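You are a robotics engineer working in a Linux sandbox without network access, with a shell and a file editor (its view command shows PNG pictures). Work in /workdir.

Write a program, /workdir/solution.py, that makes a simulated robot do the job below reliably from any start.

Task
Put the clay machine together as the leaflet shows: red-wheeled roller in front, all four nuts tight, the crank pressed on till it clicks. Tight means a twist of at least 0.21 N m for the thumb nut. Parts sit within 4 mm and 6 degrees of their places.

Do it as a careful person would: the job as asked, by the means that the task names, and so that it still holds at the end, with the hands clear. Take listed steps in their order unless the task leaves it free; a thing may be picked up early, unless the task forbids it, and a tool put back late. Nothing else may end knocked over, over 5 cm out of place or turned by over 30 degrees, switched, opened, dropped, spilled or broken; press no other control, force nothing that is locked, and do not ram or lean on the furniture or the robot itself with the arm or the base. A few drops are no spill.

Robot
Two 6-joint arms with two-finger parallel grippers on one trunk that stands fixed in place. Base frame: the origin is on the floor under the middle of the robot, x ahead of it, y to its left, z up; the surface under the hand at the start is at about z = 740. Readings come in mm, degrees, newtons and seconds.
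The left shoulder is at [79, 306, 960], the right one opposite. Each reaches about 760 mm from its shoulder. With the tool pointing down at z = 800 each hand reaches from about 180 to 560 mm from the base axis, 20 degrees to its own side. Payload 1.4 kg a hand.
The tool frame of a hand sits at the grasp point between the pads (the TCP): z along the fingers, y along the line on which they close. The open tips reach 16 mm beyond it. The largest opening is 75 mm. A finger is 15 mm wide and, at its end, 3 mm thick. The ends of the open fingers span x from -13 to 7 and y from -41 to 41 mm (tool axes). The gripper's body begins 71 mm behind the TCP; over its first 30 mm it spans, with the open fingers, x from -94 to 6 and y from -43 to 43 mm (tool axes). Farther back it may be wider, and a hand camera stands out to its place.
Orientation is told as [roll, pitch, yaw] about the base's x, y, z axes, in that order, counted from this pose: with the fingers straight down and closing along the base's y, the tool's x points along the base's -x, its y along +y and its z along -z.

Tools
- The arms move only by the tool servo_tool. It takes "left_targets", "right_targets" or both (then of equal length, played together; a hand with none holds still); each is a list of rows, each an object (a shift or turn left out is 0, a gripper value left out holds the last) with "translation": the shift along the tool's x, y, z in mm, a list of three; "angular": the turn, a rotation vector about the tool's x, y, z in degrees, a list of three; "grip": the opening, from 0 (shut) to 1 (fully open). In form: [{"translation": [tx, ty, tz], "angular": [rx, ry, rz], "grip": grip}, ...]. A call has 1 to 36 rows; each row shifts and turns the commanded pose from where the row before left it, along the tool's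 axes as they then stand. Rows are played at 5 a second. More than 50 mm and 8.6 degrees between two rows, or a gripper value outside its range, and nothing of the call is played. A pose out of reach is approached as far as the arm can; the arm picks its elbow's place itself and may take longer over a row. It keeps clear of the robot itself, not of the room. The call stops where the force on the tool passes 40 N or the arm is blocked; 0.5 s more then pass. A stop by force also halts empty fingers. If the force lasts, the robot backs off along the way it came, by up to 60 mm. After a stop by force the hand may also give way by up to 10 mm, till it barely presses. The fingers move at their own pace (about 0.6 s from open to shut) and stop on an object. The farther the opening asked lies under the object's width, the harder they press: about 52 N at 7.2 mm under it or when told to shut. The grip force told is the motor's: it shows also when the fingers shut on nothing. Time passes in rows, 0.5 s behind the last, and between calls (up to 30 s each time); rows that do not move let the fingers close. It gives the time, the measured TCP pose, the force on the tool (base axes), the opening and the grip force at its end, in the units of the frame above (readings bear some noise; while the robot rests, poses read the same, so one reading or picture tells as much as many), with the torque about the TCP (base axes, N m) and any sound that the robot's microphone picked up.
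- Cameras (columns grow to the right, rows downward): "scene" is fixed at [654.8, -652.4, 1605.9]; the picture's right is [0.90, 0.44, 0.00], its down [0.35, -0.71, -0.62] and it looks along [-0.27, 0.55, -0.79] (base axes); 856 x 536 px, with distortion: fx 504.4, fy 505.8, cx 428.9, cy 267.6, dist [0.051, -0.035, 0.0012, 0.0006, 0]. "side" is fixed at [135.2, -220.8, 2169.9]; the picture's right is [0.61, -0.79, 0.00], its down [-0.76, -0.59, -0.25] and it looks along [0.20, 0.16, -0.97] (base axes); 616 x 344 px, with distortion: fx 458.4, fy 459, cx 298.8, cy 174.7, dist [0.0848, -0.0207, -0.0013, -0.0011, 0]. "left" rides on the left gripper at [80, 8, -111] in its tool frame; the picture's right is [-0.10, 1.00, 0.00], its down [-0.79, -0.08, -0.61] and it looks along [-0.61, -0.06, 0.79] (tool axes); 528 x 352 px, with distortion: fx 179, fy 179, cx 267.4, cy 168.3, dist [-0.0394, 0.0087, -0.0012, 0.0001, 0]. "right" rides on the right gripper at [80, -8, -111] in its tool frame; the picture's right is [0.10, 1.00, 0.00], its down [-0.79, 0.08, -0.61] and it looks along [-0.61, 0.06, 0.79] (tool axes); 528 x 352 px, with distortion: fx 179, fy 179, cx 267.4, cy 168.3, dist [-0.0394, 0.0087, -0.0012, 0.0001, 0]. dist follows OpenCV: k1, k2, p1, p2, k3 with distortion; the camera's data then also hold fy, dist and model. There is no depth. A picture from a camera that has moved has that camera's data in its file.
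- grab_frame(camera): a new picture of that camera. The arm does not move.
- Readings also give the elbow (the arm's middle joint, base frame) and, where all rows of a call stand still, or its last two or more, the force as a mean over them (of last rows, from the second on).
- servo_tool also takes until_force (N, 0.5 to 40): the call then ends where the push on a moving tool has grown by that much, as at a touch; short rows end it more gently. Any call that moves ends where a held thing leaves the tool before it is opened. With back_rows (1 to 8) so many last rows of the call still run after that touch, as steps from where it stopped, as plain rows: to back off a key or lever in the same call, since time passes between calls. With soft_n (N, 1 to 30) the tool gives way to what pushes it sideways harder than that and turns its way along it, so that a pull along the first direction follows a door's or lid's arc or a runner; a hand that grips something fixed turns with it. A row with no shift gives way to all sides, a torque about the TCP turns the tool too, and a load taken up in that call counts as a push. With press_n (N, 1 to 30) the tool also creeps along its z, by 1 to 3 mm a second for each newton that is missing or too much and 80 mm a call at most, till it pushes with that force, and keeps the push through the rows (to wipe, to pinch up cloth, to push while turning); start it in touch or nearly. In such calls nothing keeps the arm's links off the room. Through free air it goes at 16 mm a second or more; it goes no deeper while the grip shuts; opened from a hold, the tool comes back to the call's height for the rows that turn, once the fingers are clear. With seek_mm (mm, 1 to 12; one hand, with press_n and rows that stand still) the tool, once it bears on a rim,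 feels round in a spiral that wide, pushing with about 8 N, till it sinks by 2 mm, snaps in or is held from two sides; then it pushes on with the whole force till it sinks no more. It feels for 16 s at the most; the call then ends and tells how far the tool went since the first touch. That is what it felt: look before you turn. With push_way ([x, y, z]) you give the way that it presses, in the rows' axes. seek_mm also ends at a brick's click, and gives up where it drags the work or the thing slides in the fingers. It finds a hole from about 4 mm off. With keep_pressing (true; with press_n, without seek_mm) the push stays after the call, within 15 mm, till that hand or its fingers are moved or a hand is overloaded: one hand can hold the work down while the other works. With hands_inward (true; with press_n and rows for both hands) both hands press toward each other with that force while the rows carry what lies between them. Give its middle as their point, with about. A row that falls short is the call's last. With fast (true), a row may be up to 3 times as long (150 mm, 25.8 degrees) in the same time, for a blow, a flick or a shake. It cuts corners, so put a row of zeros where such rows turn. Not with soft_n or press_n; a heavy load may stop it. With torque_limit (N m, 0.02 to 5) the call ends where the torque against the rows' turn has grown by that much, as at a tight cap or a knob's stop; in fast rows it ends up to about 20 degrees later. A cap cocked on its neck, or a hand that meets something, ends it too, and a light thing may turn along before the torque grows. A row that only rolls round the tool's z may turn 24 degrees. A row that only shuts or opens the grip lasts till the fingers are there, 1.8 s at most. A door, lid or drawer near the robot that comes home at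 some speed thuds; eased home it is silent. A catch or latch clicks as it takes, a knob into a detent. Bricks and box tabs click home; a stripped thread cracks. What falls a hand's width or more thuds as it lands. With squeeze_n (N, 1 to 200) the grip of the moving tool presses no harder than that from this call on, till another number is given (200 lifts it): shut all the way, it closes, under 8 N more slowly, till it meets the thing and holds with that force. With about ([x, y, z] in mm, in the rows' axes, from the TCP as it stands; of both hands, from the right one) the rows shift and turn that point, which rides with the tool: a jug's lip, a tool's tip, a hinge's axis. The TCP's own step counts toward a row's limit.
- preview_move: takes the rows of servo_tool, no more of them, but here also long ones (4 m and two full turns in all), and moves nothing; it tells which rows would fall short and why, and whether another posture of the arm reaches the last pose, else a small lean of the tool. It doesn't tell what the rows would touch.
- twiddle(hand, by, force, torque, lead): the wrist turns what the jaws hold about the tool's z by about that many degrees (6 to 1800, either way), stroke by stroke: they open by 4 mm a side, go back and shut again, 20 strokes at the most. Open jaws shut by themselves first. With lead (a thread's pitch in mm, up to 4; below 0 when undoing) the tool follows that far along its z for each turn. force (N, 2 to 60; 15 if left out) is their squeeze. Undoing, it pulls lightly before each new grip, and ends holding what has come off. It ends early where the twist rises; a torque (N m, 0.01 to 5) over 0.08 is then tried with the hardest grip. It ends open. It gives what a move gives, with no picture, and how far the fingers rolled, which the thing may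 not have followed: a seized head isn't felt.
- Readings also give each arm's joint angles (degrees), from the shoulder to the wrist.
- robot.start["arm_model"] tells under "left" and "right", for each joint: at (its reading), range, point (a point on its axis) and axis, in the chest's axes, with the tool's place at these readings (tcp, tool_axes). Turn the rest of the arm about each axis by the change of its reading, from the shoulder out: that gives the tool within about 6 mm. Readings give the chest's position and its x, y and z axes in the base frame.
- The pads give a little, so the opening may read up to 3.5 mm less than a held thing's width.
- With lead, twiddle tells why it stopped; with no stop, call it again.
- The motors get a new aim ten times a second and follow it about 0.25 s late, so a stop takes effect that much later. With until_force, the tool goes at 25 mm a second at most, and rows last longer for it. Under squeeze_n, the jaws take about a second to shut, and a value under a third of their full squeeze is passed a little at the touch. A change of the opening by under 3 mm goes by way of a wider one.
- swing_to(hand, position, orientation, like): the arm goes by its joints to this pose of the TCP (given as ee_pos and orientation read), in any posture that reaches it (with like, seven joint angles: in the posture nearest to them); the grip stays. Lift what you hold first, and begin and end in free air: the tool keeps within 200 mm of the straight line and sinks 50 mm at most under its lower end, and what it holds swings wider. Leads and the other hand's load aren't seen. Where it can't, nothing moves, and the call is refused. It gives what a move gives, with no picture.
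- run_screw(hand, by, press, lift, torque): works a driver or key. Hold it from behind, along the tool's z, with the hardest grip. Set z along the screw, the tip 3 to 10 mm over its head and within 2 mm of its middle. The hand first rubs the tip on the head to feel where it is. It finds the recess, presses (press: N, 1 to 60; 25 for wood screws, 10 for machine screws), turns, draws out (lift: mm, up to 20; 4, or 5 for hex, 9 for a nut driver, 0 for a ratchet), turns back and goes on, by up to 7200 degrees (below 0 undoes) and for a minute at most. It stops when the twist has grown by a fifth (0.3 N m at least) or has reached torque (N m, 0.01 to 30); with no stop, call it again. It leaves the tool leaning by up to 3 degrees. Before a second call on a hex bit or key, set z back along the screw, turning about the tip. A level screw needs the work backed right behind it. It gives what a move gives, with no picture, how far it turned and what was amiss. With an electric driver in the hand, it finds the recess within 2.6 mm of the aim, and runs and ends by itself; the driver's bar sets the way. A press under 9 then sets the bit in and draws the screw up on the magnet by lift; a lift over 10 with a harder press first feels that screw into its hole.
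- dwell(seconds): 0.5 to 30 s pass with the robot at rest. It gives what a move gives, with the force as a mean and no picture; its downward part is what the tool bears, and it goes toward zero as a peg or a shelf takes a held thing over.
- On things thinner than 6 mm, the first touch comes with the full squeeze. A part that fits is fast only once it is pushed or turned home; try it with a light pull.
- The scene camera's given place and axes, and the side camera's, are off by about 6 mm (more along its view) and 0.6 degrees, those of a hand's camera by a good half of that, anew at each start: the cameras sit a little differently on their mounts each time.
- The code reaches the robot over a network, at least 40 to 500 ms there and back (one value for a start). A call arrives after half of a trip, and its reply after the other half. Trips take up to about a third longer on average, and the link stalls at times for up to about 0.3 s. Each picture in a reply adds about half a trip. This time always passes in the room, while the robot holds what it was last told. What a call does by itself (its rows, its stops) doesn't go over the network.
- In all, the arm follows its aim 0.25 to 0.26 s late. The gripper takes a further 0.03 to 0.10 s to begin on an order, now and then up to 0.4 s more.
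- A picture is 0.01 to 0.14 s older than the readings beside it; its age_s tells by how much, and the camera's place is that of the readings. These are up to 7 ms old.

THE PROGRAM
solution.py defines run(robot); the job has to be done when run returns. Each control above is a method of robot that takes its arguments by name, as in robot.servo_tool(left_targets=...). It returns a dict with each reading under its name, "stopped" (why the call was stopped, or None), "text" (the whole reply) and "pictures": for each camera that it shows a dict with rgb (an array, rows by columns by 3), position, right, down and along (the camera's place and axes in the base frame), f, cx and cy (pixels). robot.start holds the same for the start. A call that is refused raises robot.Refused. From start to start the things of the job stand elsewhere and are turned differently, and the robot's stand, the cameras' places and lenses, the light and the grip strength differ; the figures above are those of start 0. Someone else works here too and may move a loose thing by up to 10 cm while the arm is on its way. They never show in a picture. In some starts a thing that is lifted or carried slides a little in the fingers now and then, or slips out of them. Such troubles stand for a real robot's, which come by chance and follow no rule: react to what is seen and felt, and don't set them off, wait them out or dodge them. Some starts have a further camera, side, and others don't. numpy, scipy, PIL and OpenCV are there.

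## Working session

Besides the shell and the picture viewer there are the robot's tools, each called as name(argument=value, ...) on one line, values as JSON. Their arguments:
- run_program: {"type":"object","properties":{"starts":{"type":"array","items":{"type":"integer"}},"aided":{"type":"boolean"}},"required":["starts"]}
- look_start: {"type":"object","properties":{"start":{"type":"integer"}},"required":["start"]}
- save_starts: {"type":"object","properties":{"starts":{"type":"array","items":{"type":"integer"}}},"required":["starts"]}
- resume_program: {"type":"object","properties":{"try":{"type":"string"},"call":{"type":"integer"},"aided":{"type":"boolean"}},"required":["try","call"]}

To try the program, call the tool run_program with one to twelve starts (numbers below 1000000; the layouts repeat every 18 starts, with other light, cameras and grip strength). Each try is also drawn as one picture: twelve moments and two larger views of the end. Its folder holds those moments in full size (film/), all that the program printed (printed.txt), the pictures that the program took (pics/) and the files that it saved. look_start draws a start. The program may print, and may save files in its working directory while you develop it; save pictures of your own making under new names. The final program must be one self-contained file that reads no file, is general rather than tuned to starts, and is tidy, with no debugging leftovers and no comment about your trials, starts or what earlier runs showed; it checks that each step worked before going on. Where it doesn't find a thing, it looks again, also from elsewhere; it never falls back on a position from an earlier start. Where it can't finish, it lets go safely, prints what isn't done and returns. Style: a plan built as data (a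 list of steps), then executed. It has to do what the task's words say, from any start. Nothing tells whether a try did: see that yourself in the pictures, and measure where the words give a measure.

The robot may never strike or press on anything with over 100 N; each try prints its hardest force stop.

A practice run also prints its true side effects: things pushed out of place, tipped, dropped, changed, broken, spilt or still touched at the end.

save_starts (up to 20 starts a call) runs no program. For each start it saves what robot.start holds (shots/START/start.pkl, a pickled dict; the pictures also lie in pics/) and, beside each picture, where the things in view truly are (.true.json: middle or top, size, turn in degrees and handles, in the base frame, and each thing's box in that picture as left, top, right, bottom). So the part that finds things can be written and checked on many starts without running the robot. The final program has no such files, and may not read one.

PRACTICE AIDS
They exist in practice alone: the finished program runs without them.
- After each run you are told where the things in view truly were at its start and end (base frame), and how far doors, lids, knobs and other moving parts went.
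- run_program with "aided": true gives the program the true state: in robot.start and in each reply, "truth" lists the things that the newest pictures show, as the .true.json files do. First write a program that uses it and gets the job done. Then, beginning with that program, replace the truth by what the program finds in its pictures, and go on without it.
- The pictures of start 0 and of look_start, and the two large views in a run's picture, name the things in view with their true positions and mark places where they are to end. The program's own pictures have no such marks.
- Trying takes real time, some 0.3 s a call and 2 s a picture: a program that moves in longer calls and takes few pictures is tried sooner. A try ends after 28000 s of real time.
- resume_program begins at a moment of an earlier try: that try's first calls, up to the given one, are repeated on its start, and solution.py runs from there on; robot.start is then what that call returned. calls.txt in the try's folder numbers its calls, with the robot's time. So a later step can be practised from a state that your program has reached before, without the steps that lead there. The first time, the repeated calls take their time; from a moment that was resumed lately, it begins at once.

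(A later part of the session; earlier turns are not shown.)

View /workdir/v/all0.png

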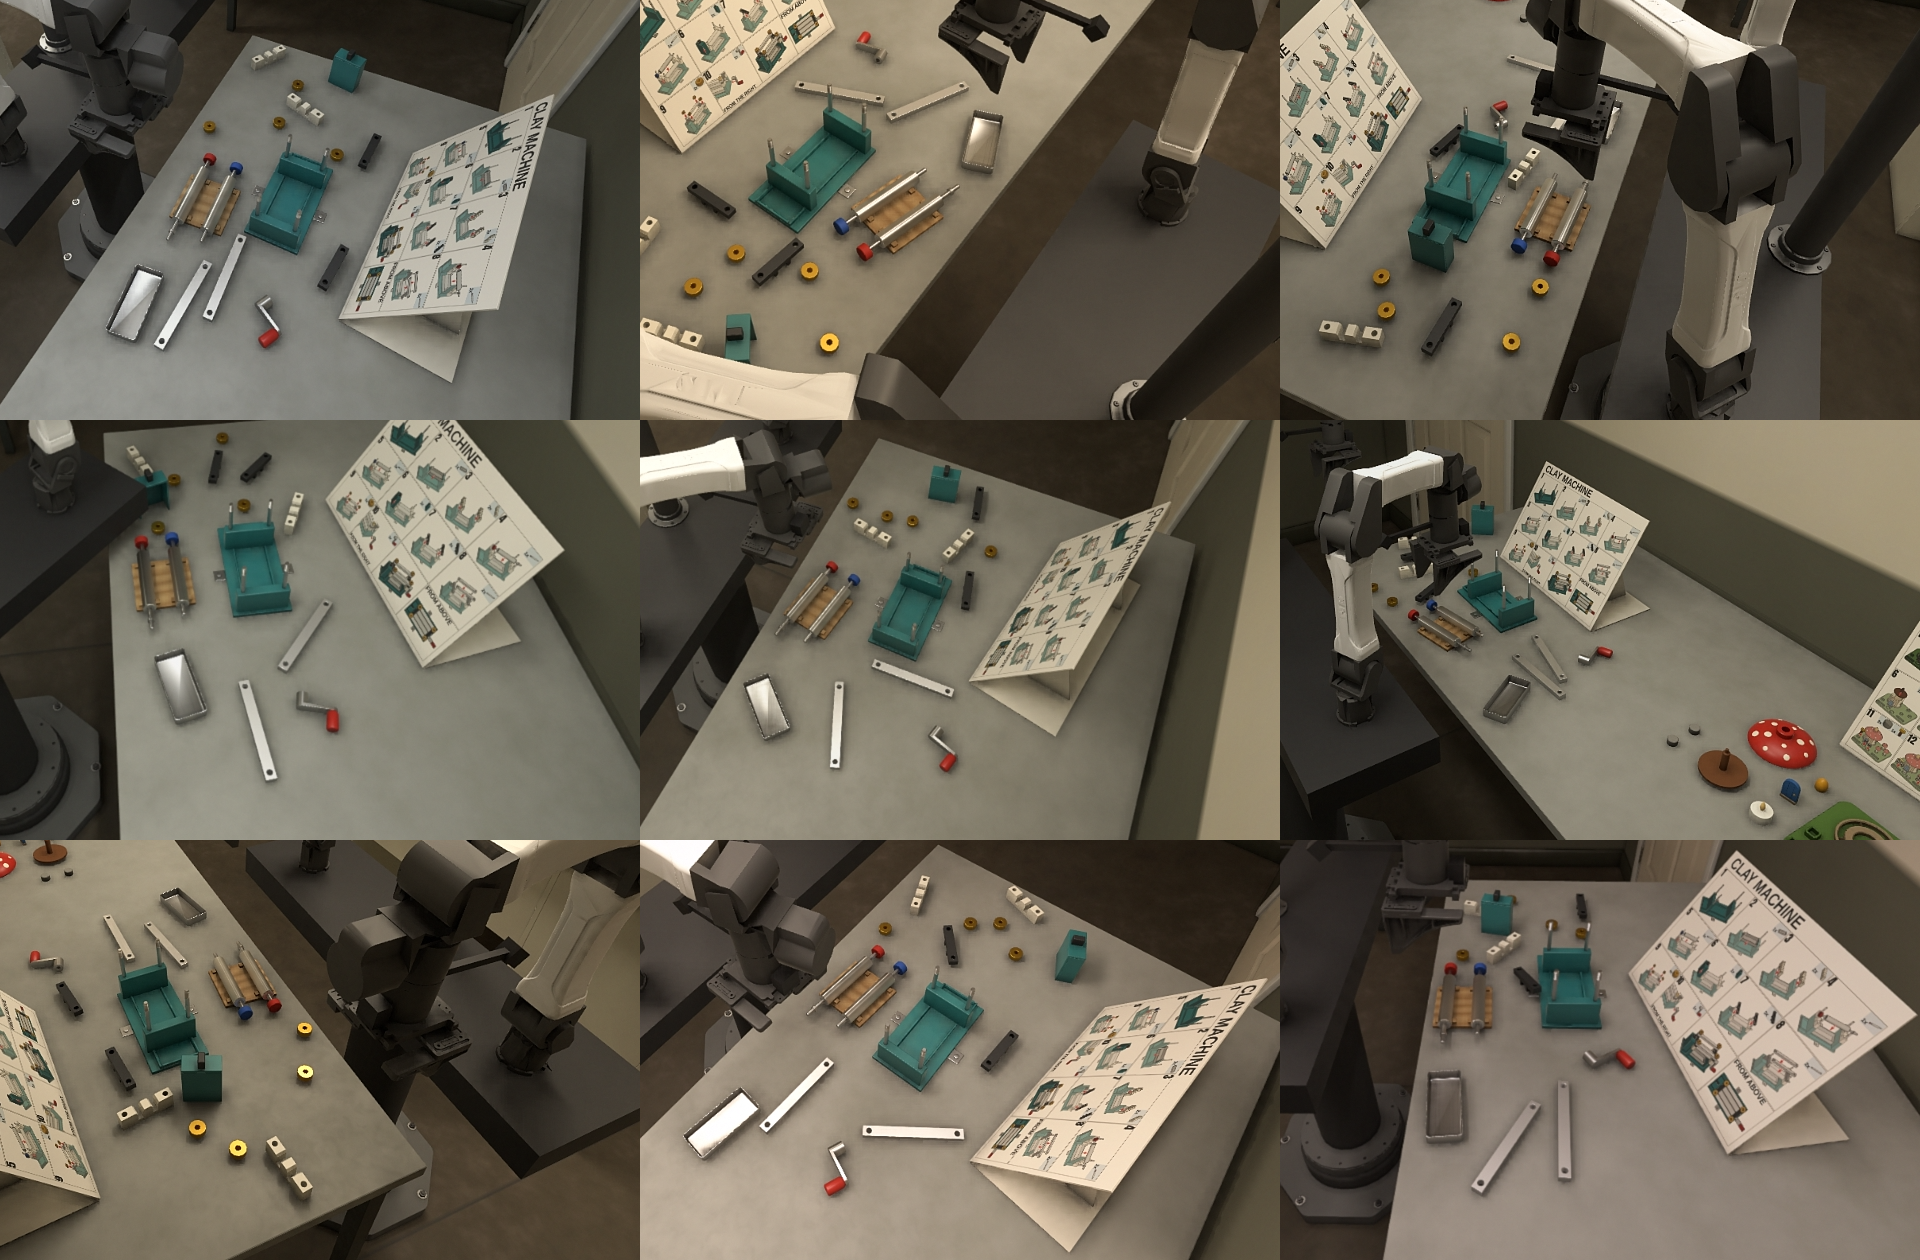

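View /workdir/v/all1.png

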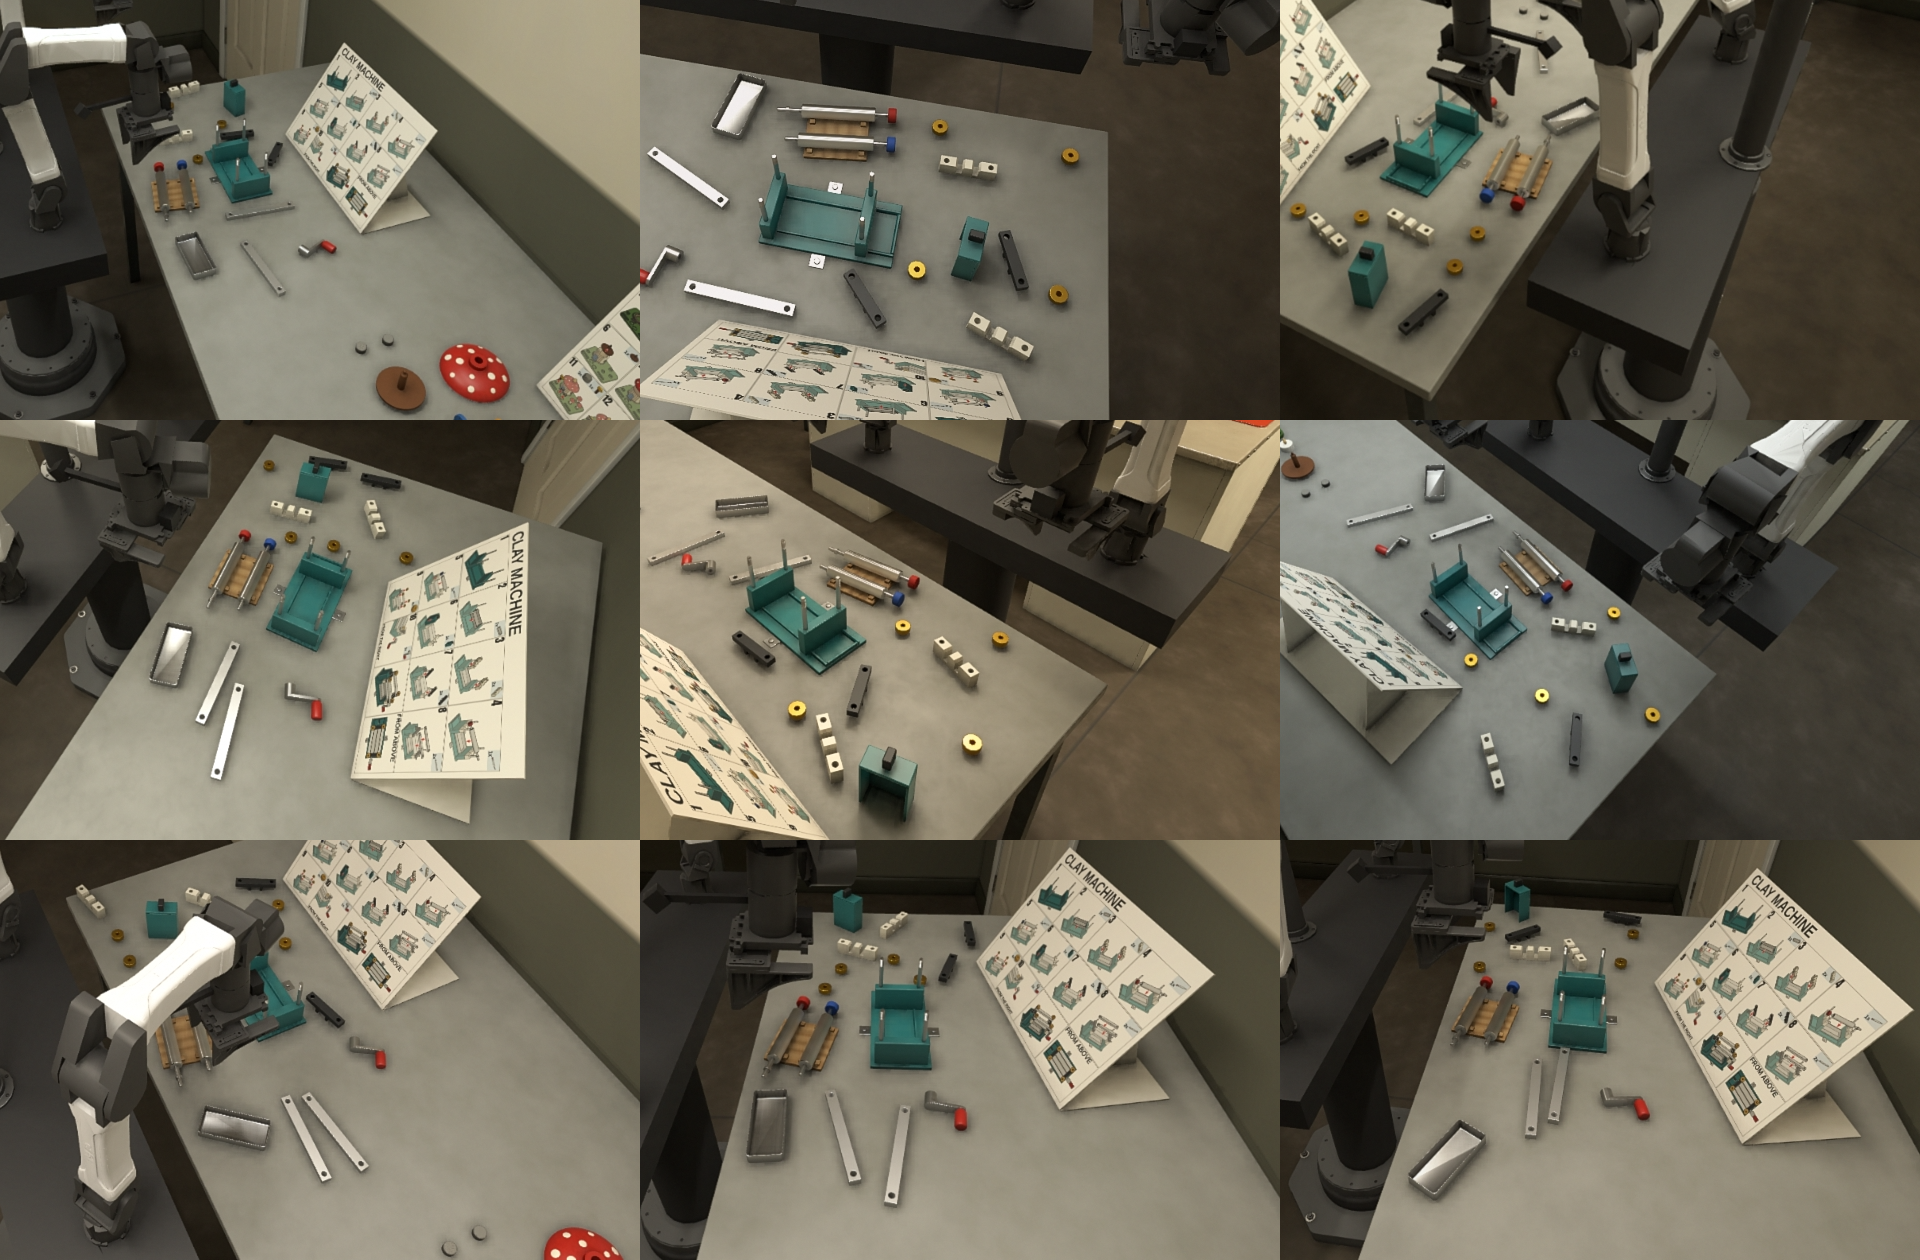

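```bash
cd /workdir; python3 -c "
import json,glob
for s in range(18):
    T={}
    for f in glob.glob(f'shots/{s}/pics/*.true.json'):
        for t in json.load(open(f))['things']:
            T[(t['name'],tuple(t['centre']))]=t
    out={}
    for (n,c),t in sorted(T.items()):
        out.setdefault(n,[]).append('(%d,%d|%d)'%(c[0],c[1],t['yaw']))
    print(s,' '.join(n.split()[-1][:4]+(n[0] if 'roller' in n else '')+''.join(v) for n,v in out.items()))
"
```

```text
0 bloc(362,270|-31)(504,146|70) cran(609,-342|-29) pan(394,-412|-83) cove(555,279|79) rolld(380,-182|4) rolli(440,-168|4) keepr(670,91|176)(683,-199|172) restr(411,-176|-86) nut(330,3|-159)(461,215|-126)(465,85|-23)(610,55|-77) bar(470,-375|-92)(513,-297|94)
1 bloc(534,264|111)(689,193|-169) cran(664,-400|12) pan(364,-328|112) cove(429,224|-138) rolld(368,-111|-14) rolli(429,-115|-14) keepr(490,79|174)(655,60|-89) restr(399,-115|-104) nut(345,132|-99)(442,61|-84)(555,107|-100)(566,190|-116) bar(496,-351|66)(641,-265|24)
2 bloc(420,-80|170)(544,344|-76) cran(522,-209|-35) pan(314,-283|-91) cove(495,167|-91) rolld(300,1|-2) rolli(360,9|-2) keepr(421,280|-4)(591,-89|-13) restr(331,4|-92) nut(304,154|15)(314,260|-58)(516,289|-3)(555,240|-117) bar(394,-287|-96)(499,-405|-4)
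3 bloc(32,551|68)(378,633|-160) cran(648,288|30) pan(441,188|147) cove(132,475|-28) rolld(259,313|47) rolli(293,363|47) keepr(169,644|-151)(239,696|-180) restr(277,338|-43) nut(120,562|-6)(120,734|99)(182,436|-48)(282,592|-17) bar(553,406|94)(586,206|140)
4 bloc(352,204|80)(545,253|-18) cran(678,-199|-15) pan(334,-268|-40) cove(456,388|101) rolld(294,-21|-9) rolli(355,-21|-9) keepr(544,389|13)(605,150|13) restr(325,-22|-99) nut(271,268|-89)(362,266|-95)(422,278|-53)(617,273|-86) bar(476,-239|113)(573,-89|-177)
5 bloc(454,257|80)(521,402|66) cran(637,-300|28) pan(386,-314|-149) cove(737,368|52) rolld(371,-39|13) rolli(427,-15|13) keepr(432,139|118)(494,328|-95) restr(400,-28|-76) nut(320,243|-82)(334,154|129)(570,219|109)(584,167|-164) bar(488,-282|-87)(545,-243|77)
6 bloc(436,272|6)(599,87|-82) cran(673,-354|-13) pan(335,-418|-78) cove(499,89|-114) rolld(289,-128|-5) rolli(349,-122|-5) keepr(614,-8|7)(656,-215|-171) restr(320,-126|-95) nut(270,42|-95)(321,129|-111)(491,214|-110)(535,155|-62) bar(421,-308|99)(510,-372|-88)
7 bloc(301,276|-160)(495,395|71) cran(531,-299|-23) pan(332,-360|84) cove(640,306|24) rolld(317,-8|-4) rolli(377,-1|-4) keepr(430,202|-139)(635,53|176) restr(348,-6|-94) nut(296,155|-9)(430,280|-97)(480,320|-68)(546,270|-67) bar(397,-240|-93)(597,-170|-143)
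8 bloc(385,182|76)(433,30|-39) cran(615,-282|32) pan(342,-382|-85) cove(416,117|78) rolld(326,-152|1) rolli(386,-141|1) keepr(480,-83|-156)(618,201|-1) restr(357,-148|-89) nut(345,8|-63)(448,235|-66)(543,129|-95)(608,96|-73) bar(443,-447|59)(527,-415|-94)
9 bloc(445,43|-96)(539,269|99) cran(634,-466|26) pan(364,-396|93) cove(652,137|12) rolld(349,-174|-10) rolli(410,-174|-10) keepr(610,-2|-97)(675,-115|140) restr(380,-176|-100) nut(402,169|-62)(474,204|-55)(476,-64|-100)(590,68|-116) bar(495,-474|98)(560,-300|176)
10 bloc(368,263|-179)(639,338|-20) cran(633,-195|-11) pan(321,-152|173) cove(525,279|-96) rolld(306,22|8) rolli(364,41|8) keepr(518,350|112)(624,135|133) restr(336,31|-82) nut(294,207|31)(308,432|-15)(557,421|-167)(563,206|-103) bar(476,-197|-115)(659,-51|88)
11 bloc(433,353|-95)(550,437|73) cran(464,-20|-6) pan(315,-83|-116) cove(417,492|13) rolld(306,117|9) rolli(363,137|9) keepr(312,495|168)(622,226|-20) restr(335,126|-81) nut(318,391|38)(322,307|-77)(526,373|-76)(638,415|-110) bar(483,-284|-61)(585,9|84)
12 bloc(433,203|98)(614,270|33) cran(628,-208|20) pan(365,-237|-76) cove(451,286|98) rolld(376,-13|3) rolli(435,1|3) keepr(454,393|105)(590,392|-80) restr(406,-7|-87) nut(325,323|-95)(462,136|-71)(556,157|-65)(708,198|-34) bar(472,-243|-86)(527,-315|-78)
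13 bloc(388,208|-13)(646,185|-28) cran(557,-328|-33) pan(362,-458|-33) cove(638,290|22) rolld(310,-69|13) rolli(366,-45|13) keepr(546,143|-58)(616,-45|4) restr(339,-58|-77) nut(288,229|100)(389,92|-89)(492,320|-121)(638,102|-70) bar(457,-213|-19)(540,-405|176)
14 bloc(382,133|-141)(700,224|154) cran(541,-326|19) pan(325,-433|-129) cove(397,267|146) rolld(304,-47|-6) rolli(364,-43|-6) keepr(557,298|-52)(599,-67|-174) restr(335,-46|-96) nut(286,168|164)(411,365|-89)(543,197|-97)(598,44|-68) bar(373,-259|-17)(505,-435|-21)
15 bloc(280,446|13)(520,338|-140) cran(633,-166|-32) pan(328,-198|-40) cove(398,299|62) rolld(295,20|-12) rolli(356,18|-12) keepr(608,-46|-166)(648,336|62) restr(326,18|-102) nut(298,248|128)(301,328|-90)(624,148|-59)(665,255|-84) bar(436,-267|-94)(489,-279|-83)
16 bloc(421,257|-111)(508,368|144) cran(578,-194|-8) pan(295,-232|-85) cove(393,382|53) rolld(296,-41|-13) rolli(357,-44|-13) keepr(622,191|-20)(688,333|-1) restr(327,-44|-103) nut(357,115|4)(387,187|-62)(504,228|23)(559,152|-59) bar(412,-242|106)(500,-272|81)
17 bloc(442,149|-88)(544,158|-155) cran(642,-275|13) pan(372,-422|63) cove(387,342|-136) rolld(344,-85|-9) rolli(405,-84|-9) keepr(415,231|-51)(659,342|-103) restr(375,-86|-99) nut(328,260|-103)(332,83|-102)(650,143|61)(684,274|9) bar(490,-276|-89)(532,-241|-94)
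```

```bash
mkdir -p /workdir/dev; cd /workdir; cat > dev/cam.py <<'E'
import numpy as np, cv2, json, pickle
def load(path):
    d=json.load(open(path.replace('.png','.json'))); d['rgb']=cv2.imread(path)[:,:,::-1].copy(); return d
def Rt(p): return np.array([p['right'],p['down'],p['along']],float), np.array(p['position'],float)
def K(p): return np.array([[p['f'],0,p['cx']],[0,p.get('fy',p['f']),p['cy']],[0,0,1.]])
def ray(p,uv):
    R,t=Rt(p); n=cv2.undistortPoints(np.array(uv,float).reshape(-1,1,2),K(p),np.array(p['dist'],float)).reshape(-1,2)
    d=np.c_[n,np.ones(len(n))]@R; return t,d/np.linalg.norm(d,axis=1)[:,None]
def onz(p,uv,z):
    t,d=ray(p,uv); return t+d*((z-t[2])/d[:,2])[:,None]
def tri(obs):
    A=0;b=0
    for p,uv in obs:
        t,d=ray(p,uv); M=np.eye(3)-np.outer(d[0],d[0]); A=A+M;b=b+M@t
    return np.linalg.solve(A,b)
E
python3 -c "
import sys; sys.path.insert(0,'dev')
from cam import *
a=load('shots/0/pics/000_scene.png'); b=load('shots/0/pics/000_side.png')
print(onz(a,[(629,268),(555,435)],740))
print(tri([(a,(770,210)),(b,(368,5))]),tri([(a,(714,425)),(b,(486,95))]))
print(onz(a,[(460,347),(513,370),(549,286)],745))
for uv in [(506,251),(543,265),(474,313),(515,327)]: print(onz(a,[uv],835))
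"
```

```text
[[ 741.27353415  147.06621253  740.        ]
 [ 709.46851542 -274.8166319   740.        ]]
[ 889.82587238  116.95613735 1011.58201718] [ 857.66583026 -296.28140082 1013.0252756 ]
[[ 494.76996966 -195.13039094  745.        ]
 [ 602.90097037 -195.06343009  745.        ]
 [ 602.73500527   20.28751102  745.        ]]
[[505.07087651  -5.53665173 835.        ]]
[[582.06425714  -6.86948244 835.        ]]
[[ 505.78095256 -168.30149847  835.        ]]
[[ 582.36658837 -162.92639082  835.        ]]
```

```bash
cd /workdir; cat > dev/base.py <<'E'
import numpy as np, cv2, pickle, time
from scipy.spatial.transform import Rotation as Rot
R0=np.diag([-1.,1,-1])
def rpy(r,p,y): return Rot.from_euler('xyz',[r,p,y],degrees=True).as_matrix()@R0
def pose(rep,h): return np.array(rep[h+'_ee_pos'],float), rpy(*rep[h+'_orientation'])
def rows_between(p0,R0_,p1,R1,step=40,turn=8,n=None):
    w=Rot.from_matrix(R0_.T@R1).as_rotvec()
    if n is None: n=max(1,int(np.ceil(max(np.linalg.norm(p1-p0)/step,np.degrees(np.linalg.norm(w))/turn))))
    rows=[]
    for i in range(n):
        Ri=R0_@Rot.from_rotvec(w*i/n).as_matrix()
        rows.append({'translation':list(map(float,Ri.T@(p1-p0)/n)),'angular':list(map(float,np.degrees(w)/n))})
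    return rows
class Dev:
    def __init__(s,robot):
        s.r=robot; s.last=robot.start; s.log=[]
        s.cmd={h:pose(robot.start,h) for h in('left','right')}
    def rec(s,tag,rep):
        d={k:v for k,v in rep.items()}; d['tag']=tag; d['cmd']=dict(s.cmd); s.log.append(d)
        if 'left_ee_pos' in rep: s.last=rep
        return rep
    def move(s,h,p,R,grip=None,tag='',step=40,turn=8,still=0,**kw):
        p=np.array(p,float)
        rows=rows_between(*s.cmd[h],p,R,step,turn)+[{} for _ in range(still)]
        if grip is not None: rows[0]['grip']=grip
        s.cmd[h]=(p,R)
        while rows:
            rep=s.rec(tag,s.r.servo_tool(**{h+'_targets':rows[:36]},**kw)); rows=rows[36:]
        q,Q=pose(rep,h)
        print(tag,'t',rep['time_s'],'err',np.round(q-p,1),np.round(Rot.from_matrix(Q@R.T).as_rotvec(degrees=True),1),'F',rep[h+'_contact_force'],'w',rep[h+'_width'],rep['stopped'],list(rep.get('pictures',{})))
        return rep
    def grab(s,c,tag=''): return s.rec(tag,s.r.grab_frame(camera=c))
    def save(s): pickle.dump(s.log,open('log.pkl','wb'))
E
cat > dev/e1.py <<'E'
def run(robot):
    d=Dev(robot)
    try:
        rep=d.move('right',[400,-250,1000],rpy(0,-20,0),tag='a'); print(rep['text']); print(rep.keys())
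        rep=d.grab('right','g'); print(rep['text']); print(rep.keys())
        bl,br,tl=np.array([741,147,740.]),np.array([709,-275,740.]),np.array([888,136,1012.])
        u=(br-bl)/np.linalg.norm(br-bl); v=tl-bl; v/=np.linalg.norm(v); n=np.cross(u,v)
        print(n)
        for h,cols in(('right',[3,2]),('left',[1,0])):
            if h=='left': d.move('left',[450,200,1000],rpy(0,-20,0),tag='b')
            for ci,c in enumerate(cols):
                for r in ([2,1,0] if ci==0 else [0,1,2]):
                    P=bl+u*(55+c*104)+v*(50+r*90)
                    R=rpy(0,-48,-4)
                    cam=P+n*165+v*(20 if r==0 else 0)
                    p=cam-R@np.array([80,0,-111])
                    d.move(h,p,R,tag=f'cell{r}{c}'); 
                    if not d.last.get('pictures'): d.grab(h,f'cell{r}{c}')
            d.move(h,[400,-250 if h=='right' else 300,1000],rpy(0,0,0),tag='back')
    finally: d.save()
E
cat dev/base.py dev/e1.py > solution.py
```

```text
(no output)
```

run_program(starts=[0], aided=true)

```text
start 0: the program ran to its end; ended at 31 s after 29 calls; force stops 0; side effects: none; picture: runs/003_start0/film.png
truly, at the start (base frame, mm): crumb pan middle [394.0, -412.0, 750.0], turned -83.0 degrees; bearing block middle [362.0, 270.0, 754.0], turned -31.0 degrees; roller keeper middle [683.0, -199.0, 752.0], turned 172.0 degrees; tie bar middle [470.0, -375.0, 746.0], turned -92.0 degrees; bearing block middle [504.0, 146.0, 754.0], turned 70.0 degrees; roller keeper middle [670.0, 91.0, 752.0], turned 176.0 degrees; tie bar middle [513.0, -297.0, 746.0], turned 94.0 degrees; drive roller middle [380.0, -182.0, 760.0], turned 4.0 degrees; idle roller middle [440.0, -168.0, 760.0], turned 4.0 degrees; drive cover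 middle [555.0, 279.0, 791.0], turned 79.0 degrees; crank middle [609.0, -342.0, 750.0], turned -29.0 degrees; thumb nut middle [461.0, 215.0, 748.0], turned -126.0 degrees; thumb nut middle [330.0, 3.0, 748.0], turned -159.0 degrees; thumb nut middle [465.0, 85.0, 748.0], turned -23.0 degrees; thumb nut middle [610.0, 55.0, 748.0], turned -77.0 degrees; roller rest middle [411.0, -176.0, 747.0], turned -86.0 degrees
truly, at the end (base frame, mm): crumb pan middle [394.0, -412.0, 750.0], turned -83.0 degrees; bearing block middle [362.0, 270.0, 754.0], turned -31.0 degrees; roller keeper middle [683.0, -199.0, 752.0], turned 172.0 degrees; tie bar middle [470.0, -375.0, 746.0], turned -92.0 degrees; bearing block middle [504.0, 146.0, 754.0], turned 70.0 degrees; roller keeper middle [670.0, 91.0, 752.0], turned 176.0 degrees; tie bar middle [513.0, -297.0, 746.0], turned 94.0 degrees; drive roller middle [380.0, -182.0, 760.0], turned 4.0 degrees; idle roller middle [440.0, -168.0, 760.0], turned 4.0 degrees; drive cover middle [555.0, 279.0, 791.0], turned 79.0 degrees; crank middle [609.0, -342.0, 750.0], turned -29.0 degrees; thumb nut middle [461.0, 215.0, 748.0], turned -126.0 degrees; thumb nut middle [330.0, 3.0, 748.0], turned -159.0 degrees; thumb nut middle [465.0, 85.0, 748.0], turned -23.0 degrees; thumb nut middle [610.0, 55.0, 748.0], turned -77.0 degrees; roller rest middle [411.0, -176.0, 747.0], turned -86.0 degrees
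-0.03]
left_width: 74.9
left_grip_force: 0.0
left_joint angles: [-18.1, 7.6, 0.0, 90.1, 83.5, 90.8, -17.2]
left_elbow: [114.7, 313.8, 1222.9]
right_ee_pos: [384.5, -250.5, 994.1]
right_orientation: [0.4, -16.9, 0.8]
right_contact_force: [-5.3, -3.1, -3.4]
right_ft_torque: [0.02, 0.17, 0.12]
right_width: 74.8
right_grip_force: 0.1
right_joint angles: [8.6, 6.2, 0.0, 94.3, 62.6, 91.9, 7.5]
right_elbow: [106.3, -292.3, 1221.5]
right joints allow a turn about the tool's z of: [110.0, -130.0]
chest position: [-0.1, -0.1, 960.1]
chest axes: [[1.0, 0.0, 0.0], [0.0, 1.0, 0.0], [0.0, 0.0, 1.0]]
dict_keys(['stopped', 'text', 'time_s', 'left_ee_pos', 'left_orientation', 'left_contact_force', 'left_ft_torque', 'left_width', 'left_grip_force', 'left_joint angles', 'left_elbow', 'right_ee_pos', 'right_orientation', 'right_contact_force', 'right_ft_torque', 'right_width', 'right_grip_force', 'right_joint angles', 'right_elbow', "right joints allow a turn about the tool's z of", 'chest position', 'chest axes', 'truth', 'pictures'])
taken
dict_keys(['stopped', 'text', 'taken', 'truth', 'pictures'])
[-0.87666997  0.06647734  0.47647697]
cell23 t 4.1 err [-185.2   -4.9    0.7] [ 1.1 10.7  2.7] F [-1.0, 0.1, 1.0] w 74.8 None []
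cell13 t 6.0 err [-218.5  -15.7  -15.6] [-0.1 17.8  2.3] F [8.8, 0.3, 0.1] w 74.8 None []
cell03 t 7.6 err [-228.4  -14.3   -1.7] [-0.1 17.3  2.6] F [7.4, 1.1, -1.7] w 74.8 None []
cell02 t 9.5 err [-231.9 -102.4   16. ] [-13.3  16.   -5.9] F [-10.5, -17.9, 1.7] w 73.8 None []
cell12 t 11.2 err [-224.4  -52.3   -6.6] [-7.5 17.2 -2. ] F [-1.9, -2.4, -0.8] w 74.8 None []
cell22 t 12.8 err [-199.9   -4.6   -8.1] [1.9 7.3 1.1] F [-4.7, -1.3, 0.9] w 74.8 None []
back t 15.9 err [-79.4  18.3  33.9] [-0.6 -2.4  0.1] F [4.3, 2.9, 3.5] w 74.8 None []
b t 18.1 err [-9.6  1.6  0.6] [-0.2  1.7 -1.8] F [-6.9, 1.7, -3.8] w 74.9 None []
cell21 t 19.7 err [-257.6  149.3    7.7] [-0.8 16.6  1.7] F [-3.3, 2.4, 0.2] w 74.9 None []
cell11 t 21.6 err [-296.1  152.     1.1] [ 2.1 23.3  1.7] F [7.9, -2.9, 1.8] w 74.9 None []
cell01 t 23.3 err [-315.9  150.8   15.6] [ 2.4 23.7  1.7] F [7.2, -2.8, -0.6] w 74.9 None []
cell00 t 25.2 err [-312.5  148.4   21.4] [ 1.  21.1  5.1] F [7.0, -0.9, 0.8] w 74.9 None []
cell10 t 26.9 err [-284.5  145.8   23. ] [-0.1 15.4  3.5] F [-6.6, 0.0, -1.6] w 74.9 None []
cell20 t 28.7 err [-260.7  148.6    8.1] [ 0.  15.2  3.4] F [-8.7, 1.2, -4.3] w 74.9 None []
back t 31.2 err [12.2 11.2 53.2] [  0.7 -10.8   1.3] F [7.4, -0.4, 4.3] w 74.9 None []
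```

```bash
cd /workdir; ls runs/003_start0 runs/003_start0/pics | head -40; head -c 1200 runs/003_start0/printed.txt; head -5 runs/003_start0/calls.txt | cut -c1-400; python3 -c "
import pickle,numpy as np
L=pickle.load(open('runs/003_start0/log.pkl','rb'))
for r in L:
    if 'time_s' in r:
        for h in ('right','left'): print(r['tag'],h,np.round(r['cmd'][h][0]),r[h+'_ee_pos'],r[h+'_orientation'],r[h+'_joint angles'])
        ex=[l for l in r['text'].split('\n') if not l.startswith(('left_','right_','time','chest'))]; print('   ',ex)
" | head -24
```

```text
runs/003_start0:
calls.txt
film
film.png
log.pkl
pics
printed.txt
solution.py

runs/003_start0/pics:
000_left.json
000_left.png
000_right.json
000_right.png
000_scene.json
000_scene.png
000_side.json
000_side.png
002_right.json
002_right.png
004_right.json
004_right.png
007_right.json
007_right.png
009_right.json
009_right.png
011_right.json
011_right.png
014_right.json
014_right.png
016_right.json
016_right.png
021_left.json
021_left.png
023_left.json
023_left.png
026_left.json
026_left.png
028_left.json
028_left.png
a t 1.4 err [-15.5  -0.5  -5.9] [0.4 3.1 0.9] F [-5.3, -3.1, -3.4] w 74.8 None []
time_s: 1.4
left_ee_pos: [301.1, 395.0, 1009.3]
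left_orientation: [0.4, 1.3, 1.0]
left_contact_force: [0.1, -0.5, 0.1]
left_ft_torque: [0.01, -0.02, -0.03]
left_width: 74.9
left_grip_force: 0.0
left_joint angles: [-18.1, 7.6, 0.0, 90.1, 83.5, 90.8, -17.2]
left_elbow: [114.7, 313.8, 1222.9]
right_ee_pos: [384.5, -250.5, 994.1]
right_orientation: [0.4, -16.9, 0.8]
right_contact_force: [-5.3, -3.1, -3.4]
right_ft_torque: [0.02, 0.17, 0.12]
right_width: 74.8
right_grip_force: 0.1
right_joint angles: [8.6, 6.2, 0.0, 94.3, 62.6, 91.9, 7.5]
right_elbow: [106.3, -292.3, 1221.5]
right joints allow a turn about the tool's z of: [110.0, -130.0]
chest position: [-0.1, -0.1, 960.1]
chest axes: [[1.0, 0.0, 0.0], [0.0, 1.0, 0.0], [0.0, 0.0, 1.0]]
dict_keys(['stopped', 'text', 'time_s', 'left_ee_pos', 'left_orientation', 'left_contact_force', 'left_ft_torque', 'left_width', 'left_grip_force', 'left_joint angles', 'left_elbow', 'right_ee_pos', 'right_orientation', 'right_contact_force', 'right_ft_torque', 'right_width', 'right_grip_force', 'right_joint angles', 'right_elbow', "right joints allow a turn about the tool'1 1.4 s servo_tool
2 1.7 s grab_frame
3 4.1 s servo_tool
4 4.4 s grab_frame
5 6.0 s servo_tool
a right [ 400. -250. 1000.] [384.5, -250.5, 994.1] [0.4, -16.9, 0.8] [8.6, 6.2, 0.0, 94.3, 62.6, 91.9, 7.5]
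a left [ 301.  395. 1009.] [301.1, 395.0, 1009.3] [0.4, 1.3, 1.0] [-18.1, 7.6, 0.0, 90.1, 83.5, 90.8, -17.2]
    ["right joints allow a turn about the tool's z of: [110.0, -130.0]"]
cell23 right [ 814. -226. 1006.] [628.4, -230.5, 1006.7] [0.8, -37.3, -1.8] [7.8, 57.1, 0.0, 17.9, 68.0, 95.0, 7.7]
cell23 left [ 301.  395. 1009.] [301.1, 395.0, 1009.3] [0.4, 1.3, 0.9] [-18.1, 7.6, 0.0, 90.1, 83.5, 90.8, -17.2]
    ["right hand out of reach, approached as far as the arm can: row 7 (row 7: the arm can't take that pose from this posture; short by 38.0 mm and 2.0 degrees)", "right joints allow a turn about the tool's z of: [20.0, -30.0]"]
cell13 right [ 771. -222.  927.] [552.3, -238.1, 911.3] [-1.1, -30.2, -1.0] [8.4, 33.4, 0.0, 79.2, 37.6, 95.7, 8.1]
cell13 left [ 301.  395. 1009.] [301.1, 394.9, 1009.3] [0.4, 1.3, 0.9] [-18.1, 7.6, 0.0, 90.1, 83.5, 90.8, -17.2]
    ["right joints allow a turn about the tool's z of: [110.0, -130.0]"]
cell03 right [ 738. -220.  865.] [509.1, -234.3, 863.6] [-1.0, -30.7, -0.7] [9.7, 27.1, 0.0, 100.5, 22.3, 96.3, 9.0]
cell03 left [ 301.  395. 1009.] [301.1, 394.9, 1009.3] [0.4, 1.3, 0.9] [-18.1, 7.6, 0.0, 90.1, 83.5, 90.8, -17.2]
    ["right joints allow a turn about the tool's z of: [110.0, -130.0]"]
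cell02 right [ 745. -116.  865.] [513.5, -218.7, 881.3] [-17.8, -32.1, 1.7] [17.9, 30.6, 0.0, 92.1, 30.9, 115.7, 15.2]
cell02 left [ 301.  395. 1009.] [301.0, 395.0, 1009.3] [0.4, 1.3, 1.0] [-18.1, 7.6, 0.0, 90.1, 83.5, 90.8, -17.2]
    ["right joints allow a turn about the tool's z of: [100.0, -140.0]"]
cell12 right [ 779. -119.  927.] [554.3, -171.0, 920.3] [-10.3, -31.0, 0.6] [19.5, 40.0, 0.0, 66.8, 46.7, 109.5, 17.1]
cell12 left [ 301.  395. 1009.] [301.0, 395.0, 1009.3] [0.4, 1.3, 1.0] [-18.1, 7.6, 0.0, 90.1, 83.5, 90.8, -17.2]
    ["right joints allow a turn about the tool's z of: [100.0, -140.0]"]
cell22 right [ 821. -122. 1006.] [621.5, -126.5, 997.9] [1.9, -40.6, -4.2] [19.6, 57.5, 0.0, 20.7, 63.1, 103.4, 18.4]
cell22 left [ 301.  395. 1009.] [301.1, 394.9, 1009.3] [0.4, 1.3, 0.9] [-18.1, 7.6, 0.0, 90.1, 83.5, 90.8, -17.2]
    ["right hand out of reach, approached as far as the arm can: row 2 (row 2: the arm can't take that pose from this posture; short by 4.0 mm and 0.0 degrees)", "right joints allow a turn about the tool's z of: [100.0, 0.0]"]
back right [ 400. -250. 1000.] [320.6, -231.7, 1033.9] [-0.6, -2.4, 0.1] [13.2, 8.0, 0.0, 83.3, 86.5, 91.1, 13.1]
back left [ 301.  395. 1009.] [301.0, 395.0, 1009.3] [0.4, 1.3, 1.0] [-18.1, 7.6, 0.0, 90.1, 83.5, 90.8, -17.2]
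    ['right hand out of reach, approached as far as the arm can: row 9 (row 9: joint 4 at its end (1 is at the shoulder); short by 13.0 mm and 1.0 degrees)', "right joints allow a turn about the tool's z of: [110.0, -140.0]"]
```

```bash
cd /workdir; cat >> dev/base.py <<'E'
class Arm:
    def __init__(s,start,h):
        m=start['arm_model'][h]; k=[0,1,3,4,5,6]; s.k=k
        s.at=np.array(m['at'])[k]; s.rng=np.array(m['range'])[k]; s.pt=np.array(m['point'])[k]; s.ax=np.array(m['axis'],float)[k]
        s.ax/=np.linalg.norm(s.ax,axis=1)[:,None]
        s.tcp=np.array(m['tcp']); s.R=Rot.from_matrix(np.array(m['tool_axes']).T).as_matrix()
        s.c=np.array(start['chest position']); s.C=np.array(start['chest axes']).T
    def fk(s,q,jac=False):
        R=s.C.copy(); t=s.c.copy(); A=[];P=[]
        for a,p,d in zip(s.ax,s.pt,np.radians(np.array(q)-s.at)):
            A.append(R@a);P.append(R@p+t)
            Q=cv2.Rodrigues(a*d)[0]; t=t+R@(p-Q@p); R=R@Q
        p=R@s.tcp+t
        if not jac: return p,R@s.R
        A=np.array(A);P=np.array(P)
        return p,R@s.R,np.vstack([np.cross(A,p-P).T,A.T])
    def ik(s,p,R,q0,margin=2):
        q=np.array(q0,float)
        for i in range(60):
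            a,B,J=s.fk(q,True); e=np.r_[p-a,200*cv2.Rodrigues(R@B.T)[0].ravel()]; J=J*np.array([1,1,1,200,200,200])[:,None]
            if np.linalg.norm(e)<0.05: break
            dq=np.degrees(np.linalg.solve(J.T@J+30*np.eye(6),J.T@e)); dq*=min(1,20/np.abs(dq).max())
            q=np.clip(q+dq,s.rng[:,0]+margin,s.rng[:,1]-margin)
        return q,np.linalg.norm(e)
def joints(rep,h): return np.array(rep[h+'_joint angles'])[[0,1,3,4,5,6]]
E
cat > dev/e2.py <<'E'
def run(robot):
    d=Dev(robot); h='right'
    def step(tag,rows,**kw):
        p0,R0_=pose(d.last,h)
        rep=d.rec(tag,robot.servo_tool(right_targets=rows,**kw)); p,R=pose(rep,h)
        print(tag,rep['time_s'],np.round(p-p0,1),np.round(Rot.from_matrix(R@R0_.T).as_rotvec(degrees=True),1),p,rep[h+'_orientation'],rep[h+'_contact_force'],rep['stopped'])
    try:
        T=lambda x,y,z:{'translation':[x,y,z]}
        step('zero',[{}]);step('zero',[{}])
        step('fwd',[T(-30,0,30)]*4)
        step('zero',[{}]);step('zero',[{}]);step('zero10',[{}]*10)
        for i in range(8): step('x+2',[T(-2,0,0)])
        for i in range(8): step('x-2',[T(2,0,0)])
        for i in range(3): step('x+10',[T(-10,0,0)])
        for i in range(3): step('x-10',[T(10,0,0)])
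        for i in range(6): step('y+2',[T(0,2,0)])
        for i in range(6): step('y-2',[T(0,-2,0)])
        for i in range(6): step('z+2',[T(0,0,-2)])
        for i in range(6): step('z-2',[T(0,0,2)])
        for i in range(3): step('rz+2',[{'angular':[0,0,2]}])
        for i in range(3): step('rz-2',[{'angular':[0,0,-2]}])
        for i in range(3): step('ry+2',[{'angular':[0,2,0]}])
        for i in range(3): step('ry-2',[{'angular':[0,-2,0]}])
    finally: d.save()
E
cat dev/base.py dev/e2.py > solution.py
python3 -c "
import sys; sys.path.insert(0,'dev')
from base import *
st=pickle.load(open('shots/0/start.pkl','rb'))
L=pickle.load(open('runs/003_start0/log.pkl','rb'))
for h in('right','left'):
  A=Arm(st,h)
  for r in L[::4]:
    if 'time_s' in r:
        p,R=A.fk(joints(r,h)); q,Q=pose(r,h); print(np.round(p-q,1),np.round(Rot.from_matrix(R@Q.T).as_rotvec(degrees=True),2))
"
```

```text
[ 0.1 -0.4  0.1] [-0.   -0.1  -0.06]
[-0.1  0.1  0.5] [ 0.08 -0.08  0.08]
[-0.1  0.1  0.3] [0.05 0.03 0.02]
[-0.2 -0.4  0.3] [ 0.04  0.03 -0.03]
[-0.2 -0.1  0.3] [ 0.05 -0.05 -0.03]
[-0.2 -0.1  0. ] [ 0.03  0.04 -0.03]
[-0.3  0.   0.1] [-0.02  0.06 -0.03]
[ 0.2 -0.3  0.1] [-0.02 -0.04 -0.03]
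[-0.  -0.3 -0. ] [ 0.01  0.08 -0.12]
[-0.  -0.2 -0. ] [ 0.01  0.08 -0.02]
[ 0.1 -0.3 -0. ] [ 0.01  0.08 -0.12]
[-0.  -0.2 -0. ] [ 0.01  0.08 -0.02]
[-0.1 -0.1 -0.4] [-0.02  0.04  0.01]
[-0.2 -0.   0.1] [-0.01 -0.02 -0.01]
[ 0.  -0.2  0.3] [-0.04 -0.01 -0.03]
[ 0.1 -0.3 -0.2] [ 0.06  0.   -0.01]
```

run_program(starts=[0])

```text
start 0: the program ran to its end; ended at 67 s after 64 calls; force stops 0; side effects: none; picture: runs/004_start0/film.png
truly, at the start (base frame, mm): crumb pan middle [394.0, -412.0, 750.0], turned -83.0 degrees; bearing block middle [362.0, 270.0, 754.0], turned -31.0 degrees; roller keeper middle [683.0, -199.0, 752.0], turned 172.0 degrees; tie bar middle [470.0, -375.0, 746.0], turned -92.0 degrees; bearing block middle [504.0, 146.0, 754.0], turned 70.0 degrees; roller keeper middle [670.0, 91.0, 752.0], turned 176.0 degrees; tie bar middle [513.0, -297.0, 746.0], turned 94.0 degrees; drive roller middle [380.0, -182.0, 760.0], turned 4.0 degrees; idle roller middle [440.0, -168.0, 760.0], turned 4.0 degrees; drive cover middle [555.0, 279.0, 791.0], turned 79.0 degrees; crank middle [609.0, -342.0, 750.0], turned -29.0 degrees; thumb nut middle [461.0, 215.0, 748.0], turned -126.0 degrees; thumb nut middle [330.0, 3.0, 748.0], turned -159.0 degrees; thumb nut middle [465.0, 85.0, 748.0], turned -23.0 degrees; thumb nut middle [610.0, 55.0, 748.0], turned -77.0 degrees; roller rest middle [411.0, -176.0, 747.0], turned -86.0 degrees
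truly, at the end (base frame, mm): crumb pan middle [394.0, -412.0, 750.0], turned -83.0 degrees; bearing block middle [362.0, 270.0, 754.0], turned -31.0 degrees; roller keeper middle [683.0, -199.0, 752.0], turned 172.0 degrees; tie bar middle [470.0, -375.0, 746.0], turned -92.0 degrees; bearing block middle [504.0, 146.0, 754.0], turned 70.0 degrees; roller keeper middle [670.0, 91.0, 752.0], turned 176.0 degrees; tie bar middle [513.0, -297.0, 746.0], turned 94.0 degrees; drive roller middle [380.0, -182.0, 760.0], turned 4.0 degrees; idle roller middle [440.0, -168.0, 760.0], turned 4.0 degrees; drive cover middle [555.0, 279.0, 791.0], turned 79.0 degrees; crank middle [609.0, -342.0, 750.0], turned -29.0 degrees; thumb nut middle [461.0, 215.0, 748.0], turned -126.0 degrees; thumb nut middle [330.0, 3.0, 748.0], turned -159.0 degrees; thumb nut middle [465.0, 85.0, 748.0], turned -23.0 degrees; thumb nut middle [610.0, 55.0, 748.0], turned -77.0 degrees; roller rest middle [411.0, -176.0, 747.0], turned -86.0 degrees
0, 1.4, -0.5] None
z+2 43.9 [-0.1 -0.1  0.1] [-0.   0.1  0. ] [ 405.3 -265.6  885.3] [0.6, 1.5, 0.1] [5.3, 1.1, -0.7] None
z+2 44.9 [-0.1  0.   0.1] [0. 0. 0.] [ 405.2 -265.6  885.4] [0.6, 1.5, 0.1] [5.8, 1.3, -0.8] None
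z+2 45.9 [0.  0.1 0.6] [0. 0. 0.] [ 405.2 -265.5  886. ] [0.6, 1.5, 0.1] [4.3, 0.8, -2.7] None
z+2 46.9 [0.  0.  0.9] [ 0.  -0.1 -0. ] [ 405.2 -265.5  886.9] [0.6, 1.4, 0.1] [2.9, 1.0, -1.8] None
z+2 47.9 [-0.5  0.   0.3] [-0.   0.1  0. ] [ 404.7 -265.5  887.2] [0.6, 1.5, 0.1] [0.5, -0.8, -3.1] None
z+2 48.9 [-1.6 -0.3  0.7] [-0.1  0.3  0. ] [ 403.1 -265.8  887.9] [0.5, 1.8, 0.1] [-0.2, 1.1, -3.5] None
z-2 49.9 [-0.2 -0.1  0.3] [-0.   0.1  0. ] [ 402.9 -265.9  888.2] [0.5, 1.9, 0.1] [0.4, 0.8, -3.6] None
z-2 50.9 [0.4 0.  0. ] [ 0.  -0.1 -0.1] [ 403.3 -265.9  888.2] [0.5, 1.8, 0.0] [0.6, 1.0, -3.2] None
z-2 51.9 [0.3 0.  0. ] [-0.  -0.1 -0. ] [ 403.6 -265.9  888.2] [0.5, 1.7, 0.0] [3.4, 0.8, -1.3] None
z-2 52.9 [0.3 0.  0.2] [ 0.  -0.1 -0. ] [ 403.9 -265.9  888.4] [0.5, 1.6, 0.0] [4.6, 1.4, -1.7] None
z-2 53.9 [0.1 0.  0. ] [ 0.1  0.  -0. ] [ 404.  -265.9  888.4] [0.6, 1.6, 0.0] [4.9, 1.3, -0.1] None
z-2 54.9 [ 0.6  0.1 -0.4] [ 0.  -0.2 -0. ] [ 404.6 -265.8  888. ] [0.6, 1.4, 0.0] [5.3, 0.6, 1.1] None
rz+2 56.0 [ 0.6 -0.8  0.1] [-0.  -0.1 -0.3] [ 405.2 -266.6  888.1] [0.6, 1.3, -0.3] [6.6, 0.2, 0.2] None
rz+2 57.0 [ 0.1  0.6 -0.1] [-0.1  0.  -1.7] [ 405.3 -266.   888. ] [0.5, 1.3, -2.0] [3.2, 0.9, 0.1] None
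rz+2 58.0 [ 1.4 -0.6 -0.2] [-0.  -0.3 -2. ] [ 406.7 -266.6  887.8] [0.5, 1.0, -4.0] [5.2, 1.1, 0.1] None
rz-2 59.0 [-0.1  0.4  0. ] [ 0.   0.1 -0.2] [ 406.6 -266.2  887.8] [0.5, 1.1, -4.2] [4.2, 0.7, -0.2] None
rz-2 60.0 [-0.2 -1.1 -0.2] [-0.  -0.1  1.7] [ 406.4 -267.3  887.6] [0.5, 1.0, -2.5] [4.6, 0.9, -0.2] None
rz-2 61.0 [-0.2  0.   0. ] [ 0.1 -0.   1.7] [ 406.2 -267.3  887.6] [0.6, 1.0, -0.8] [4.2, 0.5, -0.6] None
ry+2 62.0 [ 0.4 -1.   3.3] [0.  0.2 0.5] [ 406.6 -268.3  890.9] [0.6, 1.2, -0.3] [-6.8, 0.2, -2.9] None
ry+2 63.0 [ 2.  -0.5  2.3] [-0.1  1.2  0. ] [ 408.6 -268.8  893.2] [0.5, 2.4, -0.3] [-8.6, -0.7, -1.8] None
ry+2 64.1 [-1.  -0.1  0. ] [-0.1  2.3  0.3] [ 407.6 -268.9  893.2] [0.4, 4.7, 0.0] [-9.2, -1.0, -2.3] None
ry-2 65.1 [-0.4  0.2 -1.1] [ 0.  -0.1 -0. ] [ 407.2 -268.7  892.1] [0.4, 4.6, 0.0] [4.8, 1.2, 1.5] None
ry-2 66.1 [-3.3  0.1 -8.4] [ 0.  -0.3  0.1] [ 403.9 -268.6  883.7] [0.4, 4.3, 0.1] [8.1, 0.3, 0.0] None
ry-2 67.2 [1.4 0.1 2.4] [ 0.1 -2.5 -0. ] [ 405.3 -268.5  886.1] [0.5, 1.8, 0.1] [7.8, 1.2, -0.7] None
```

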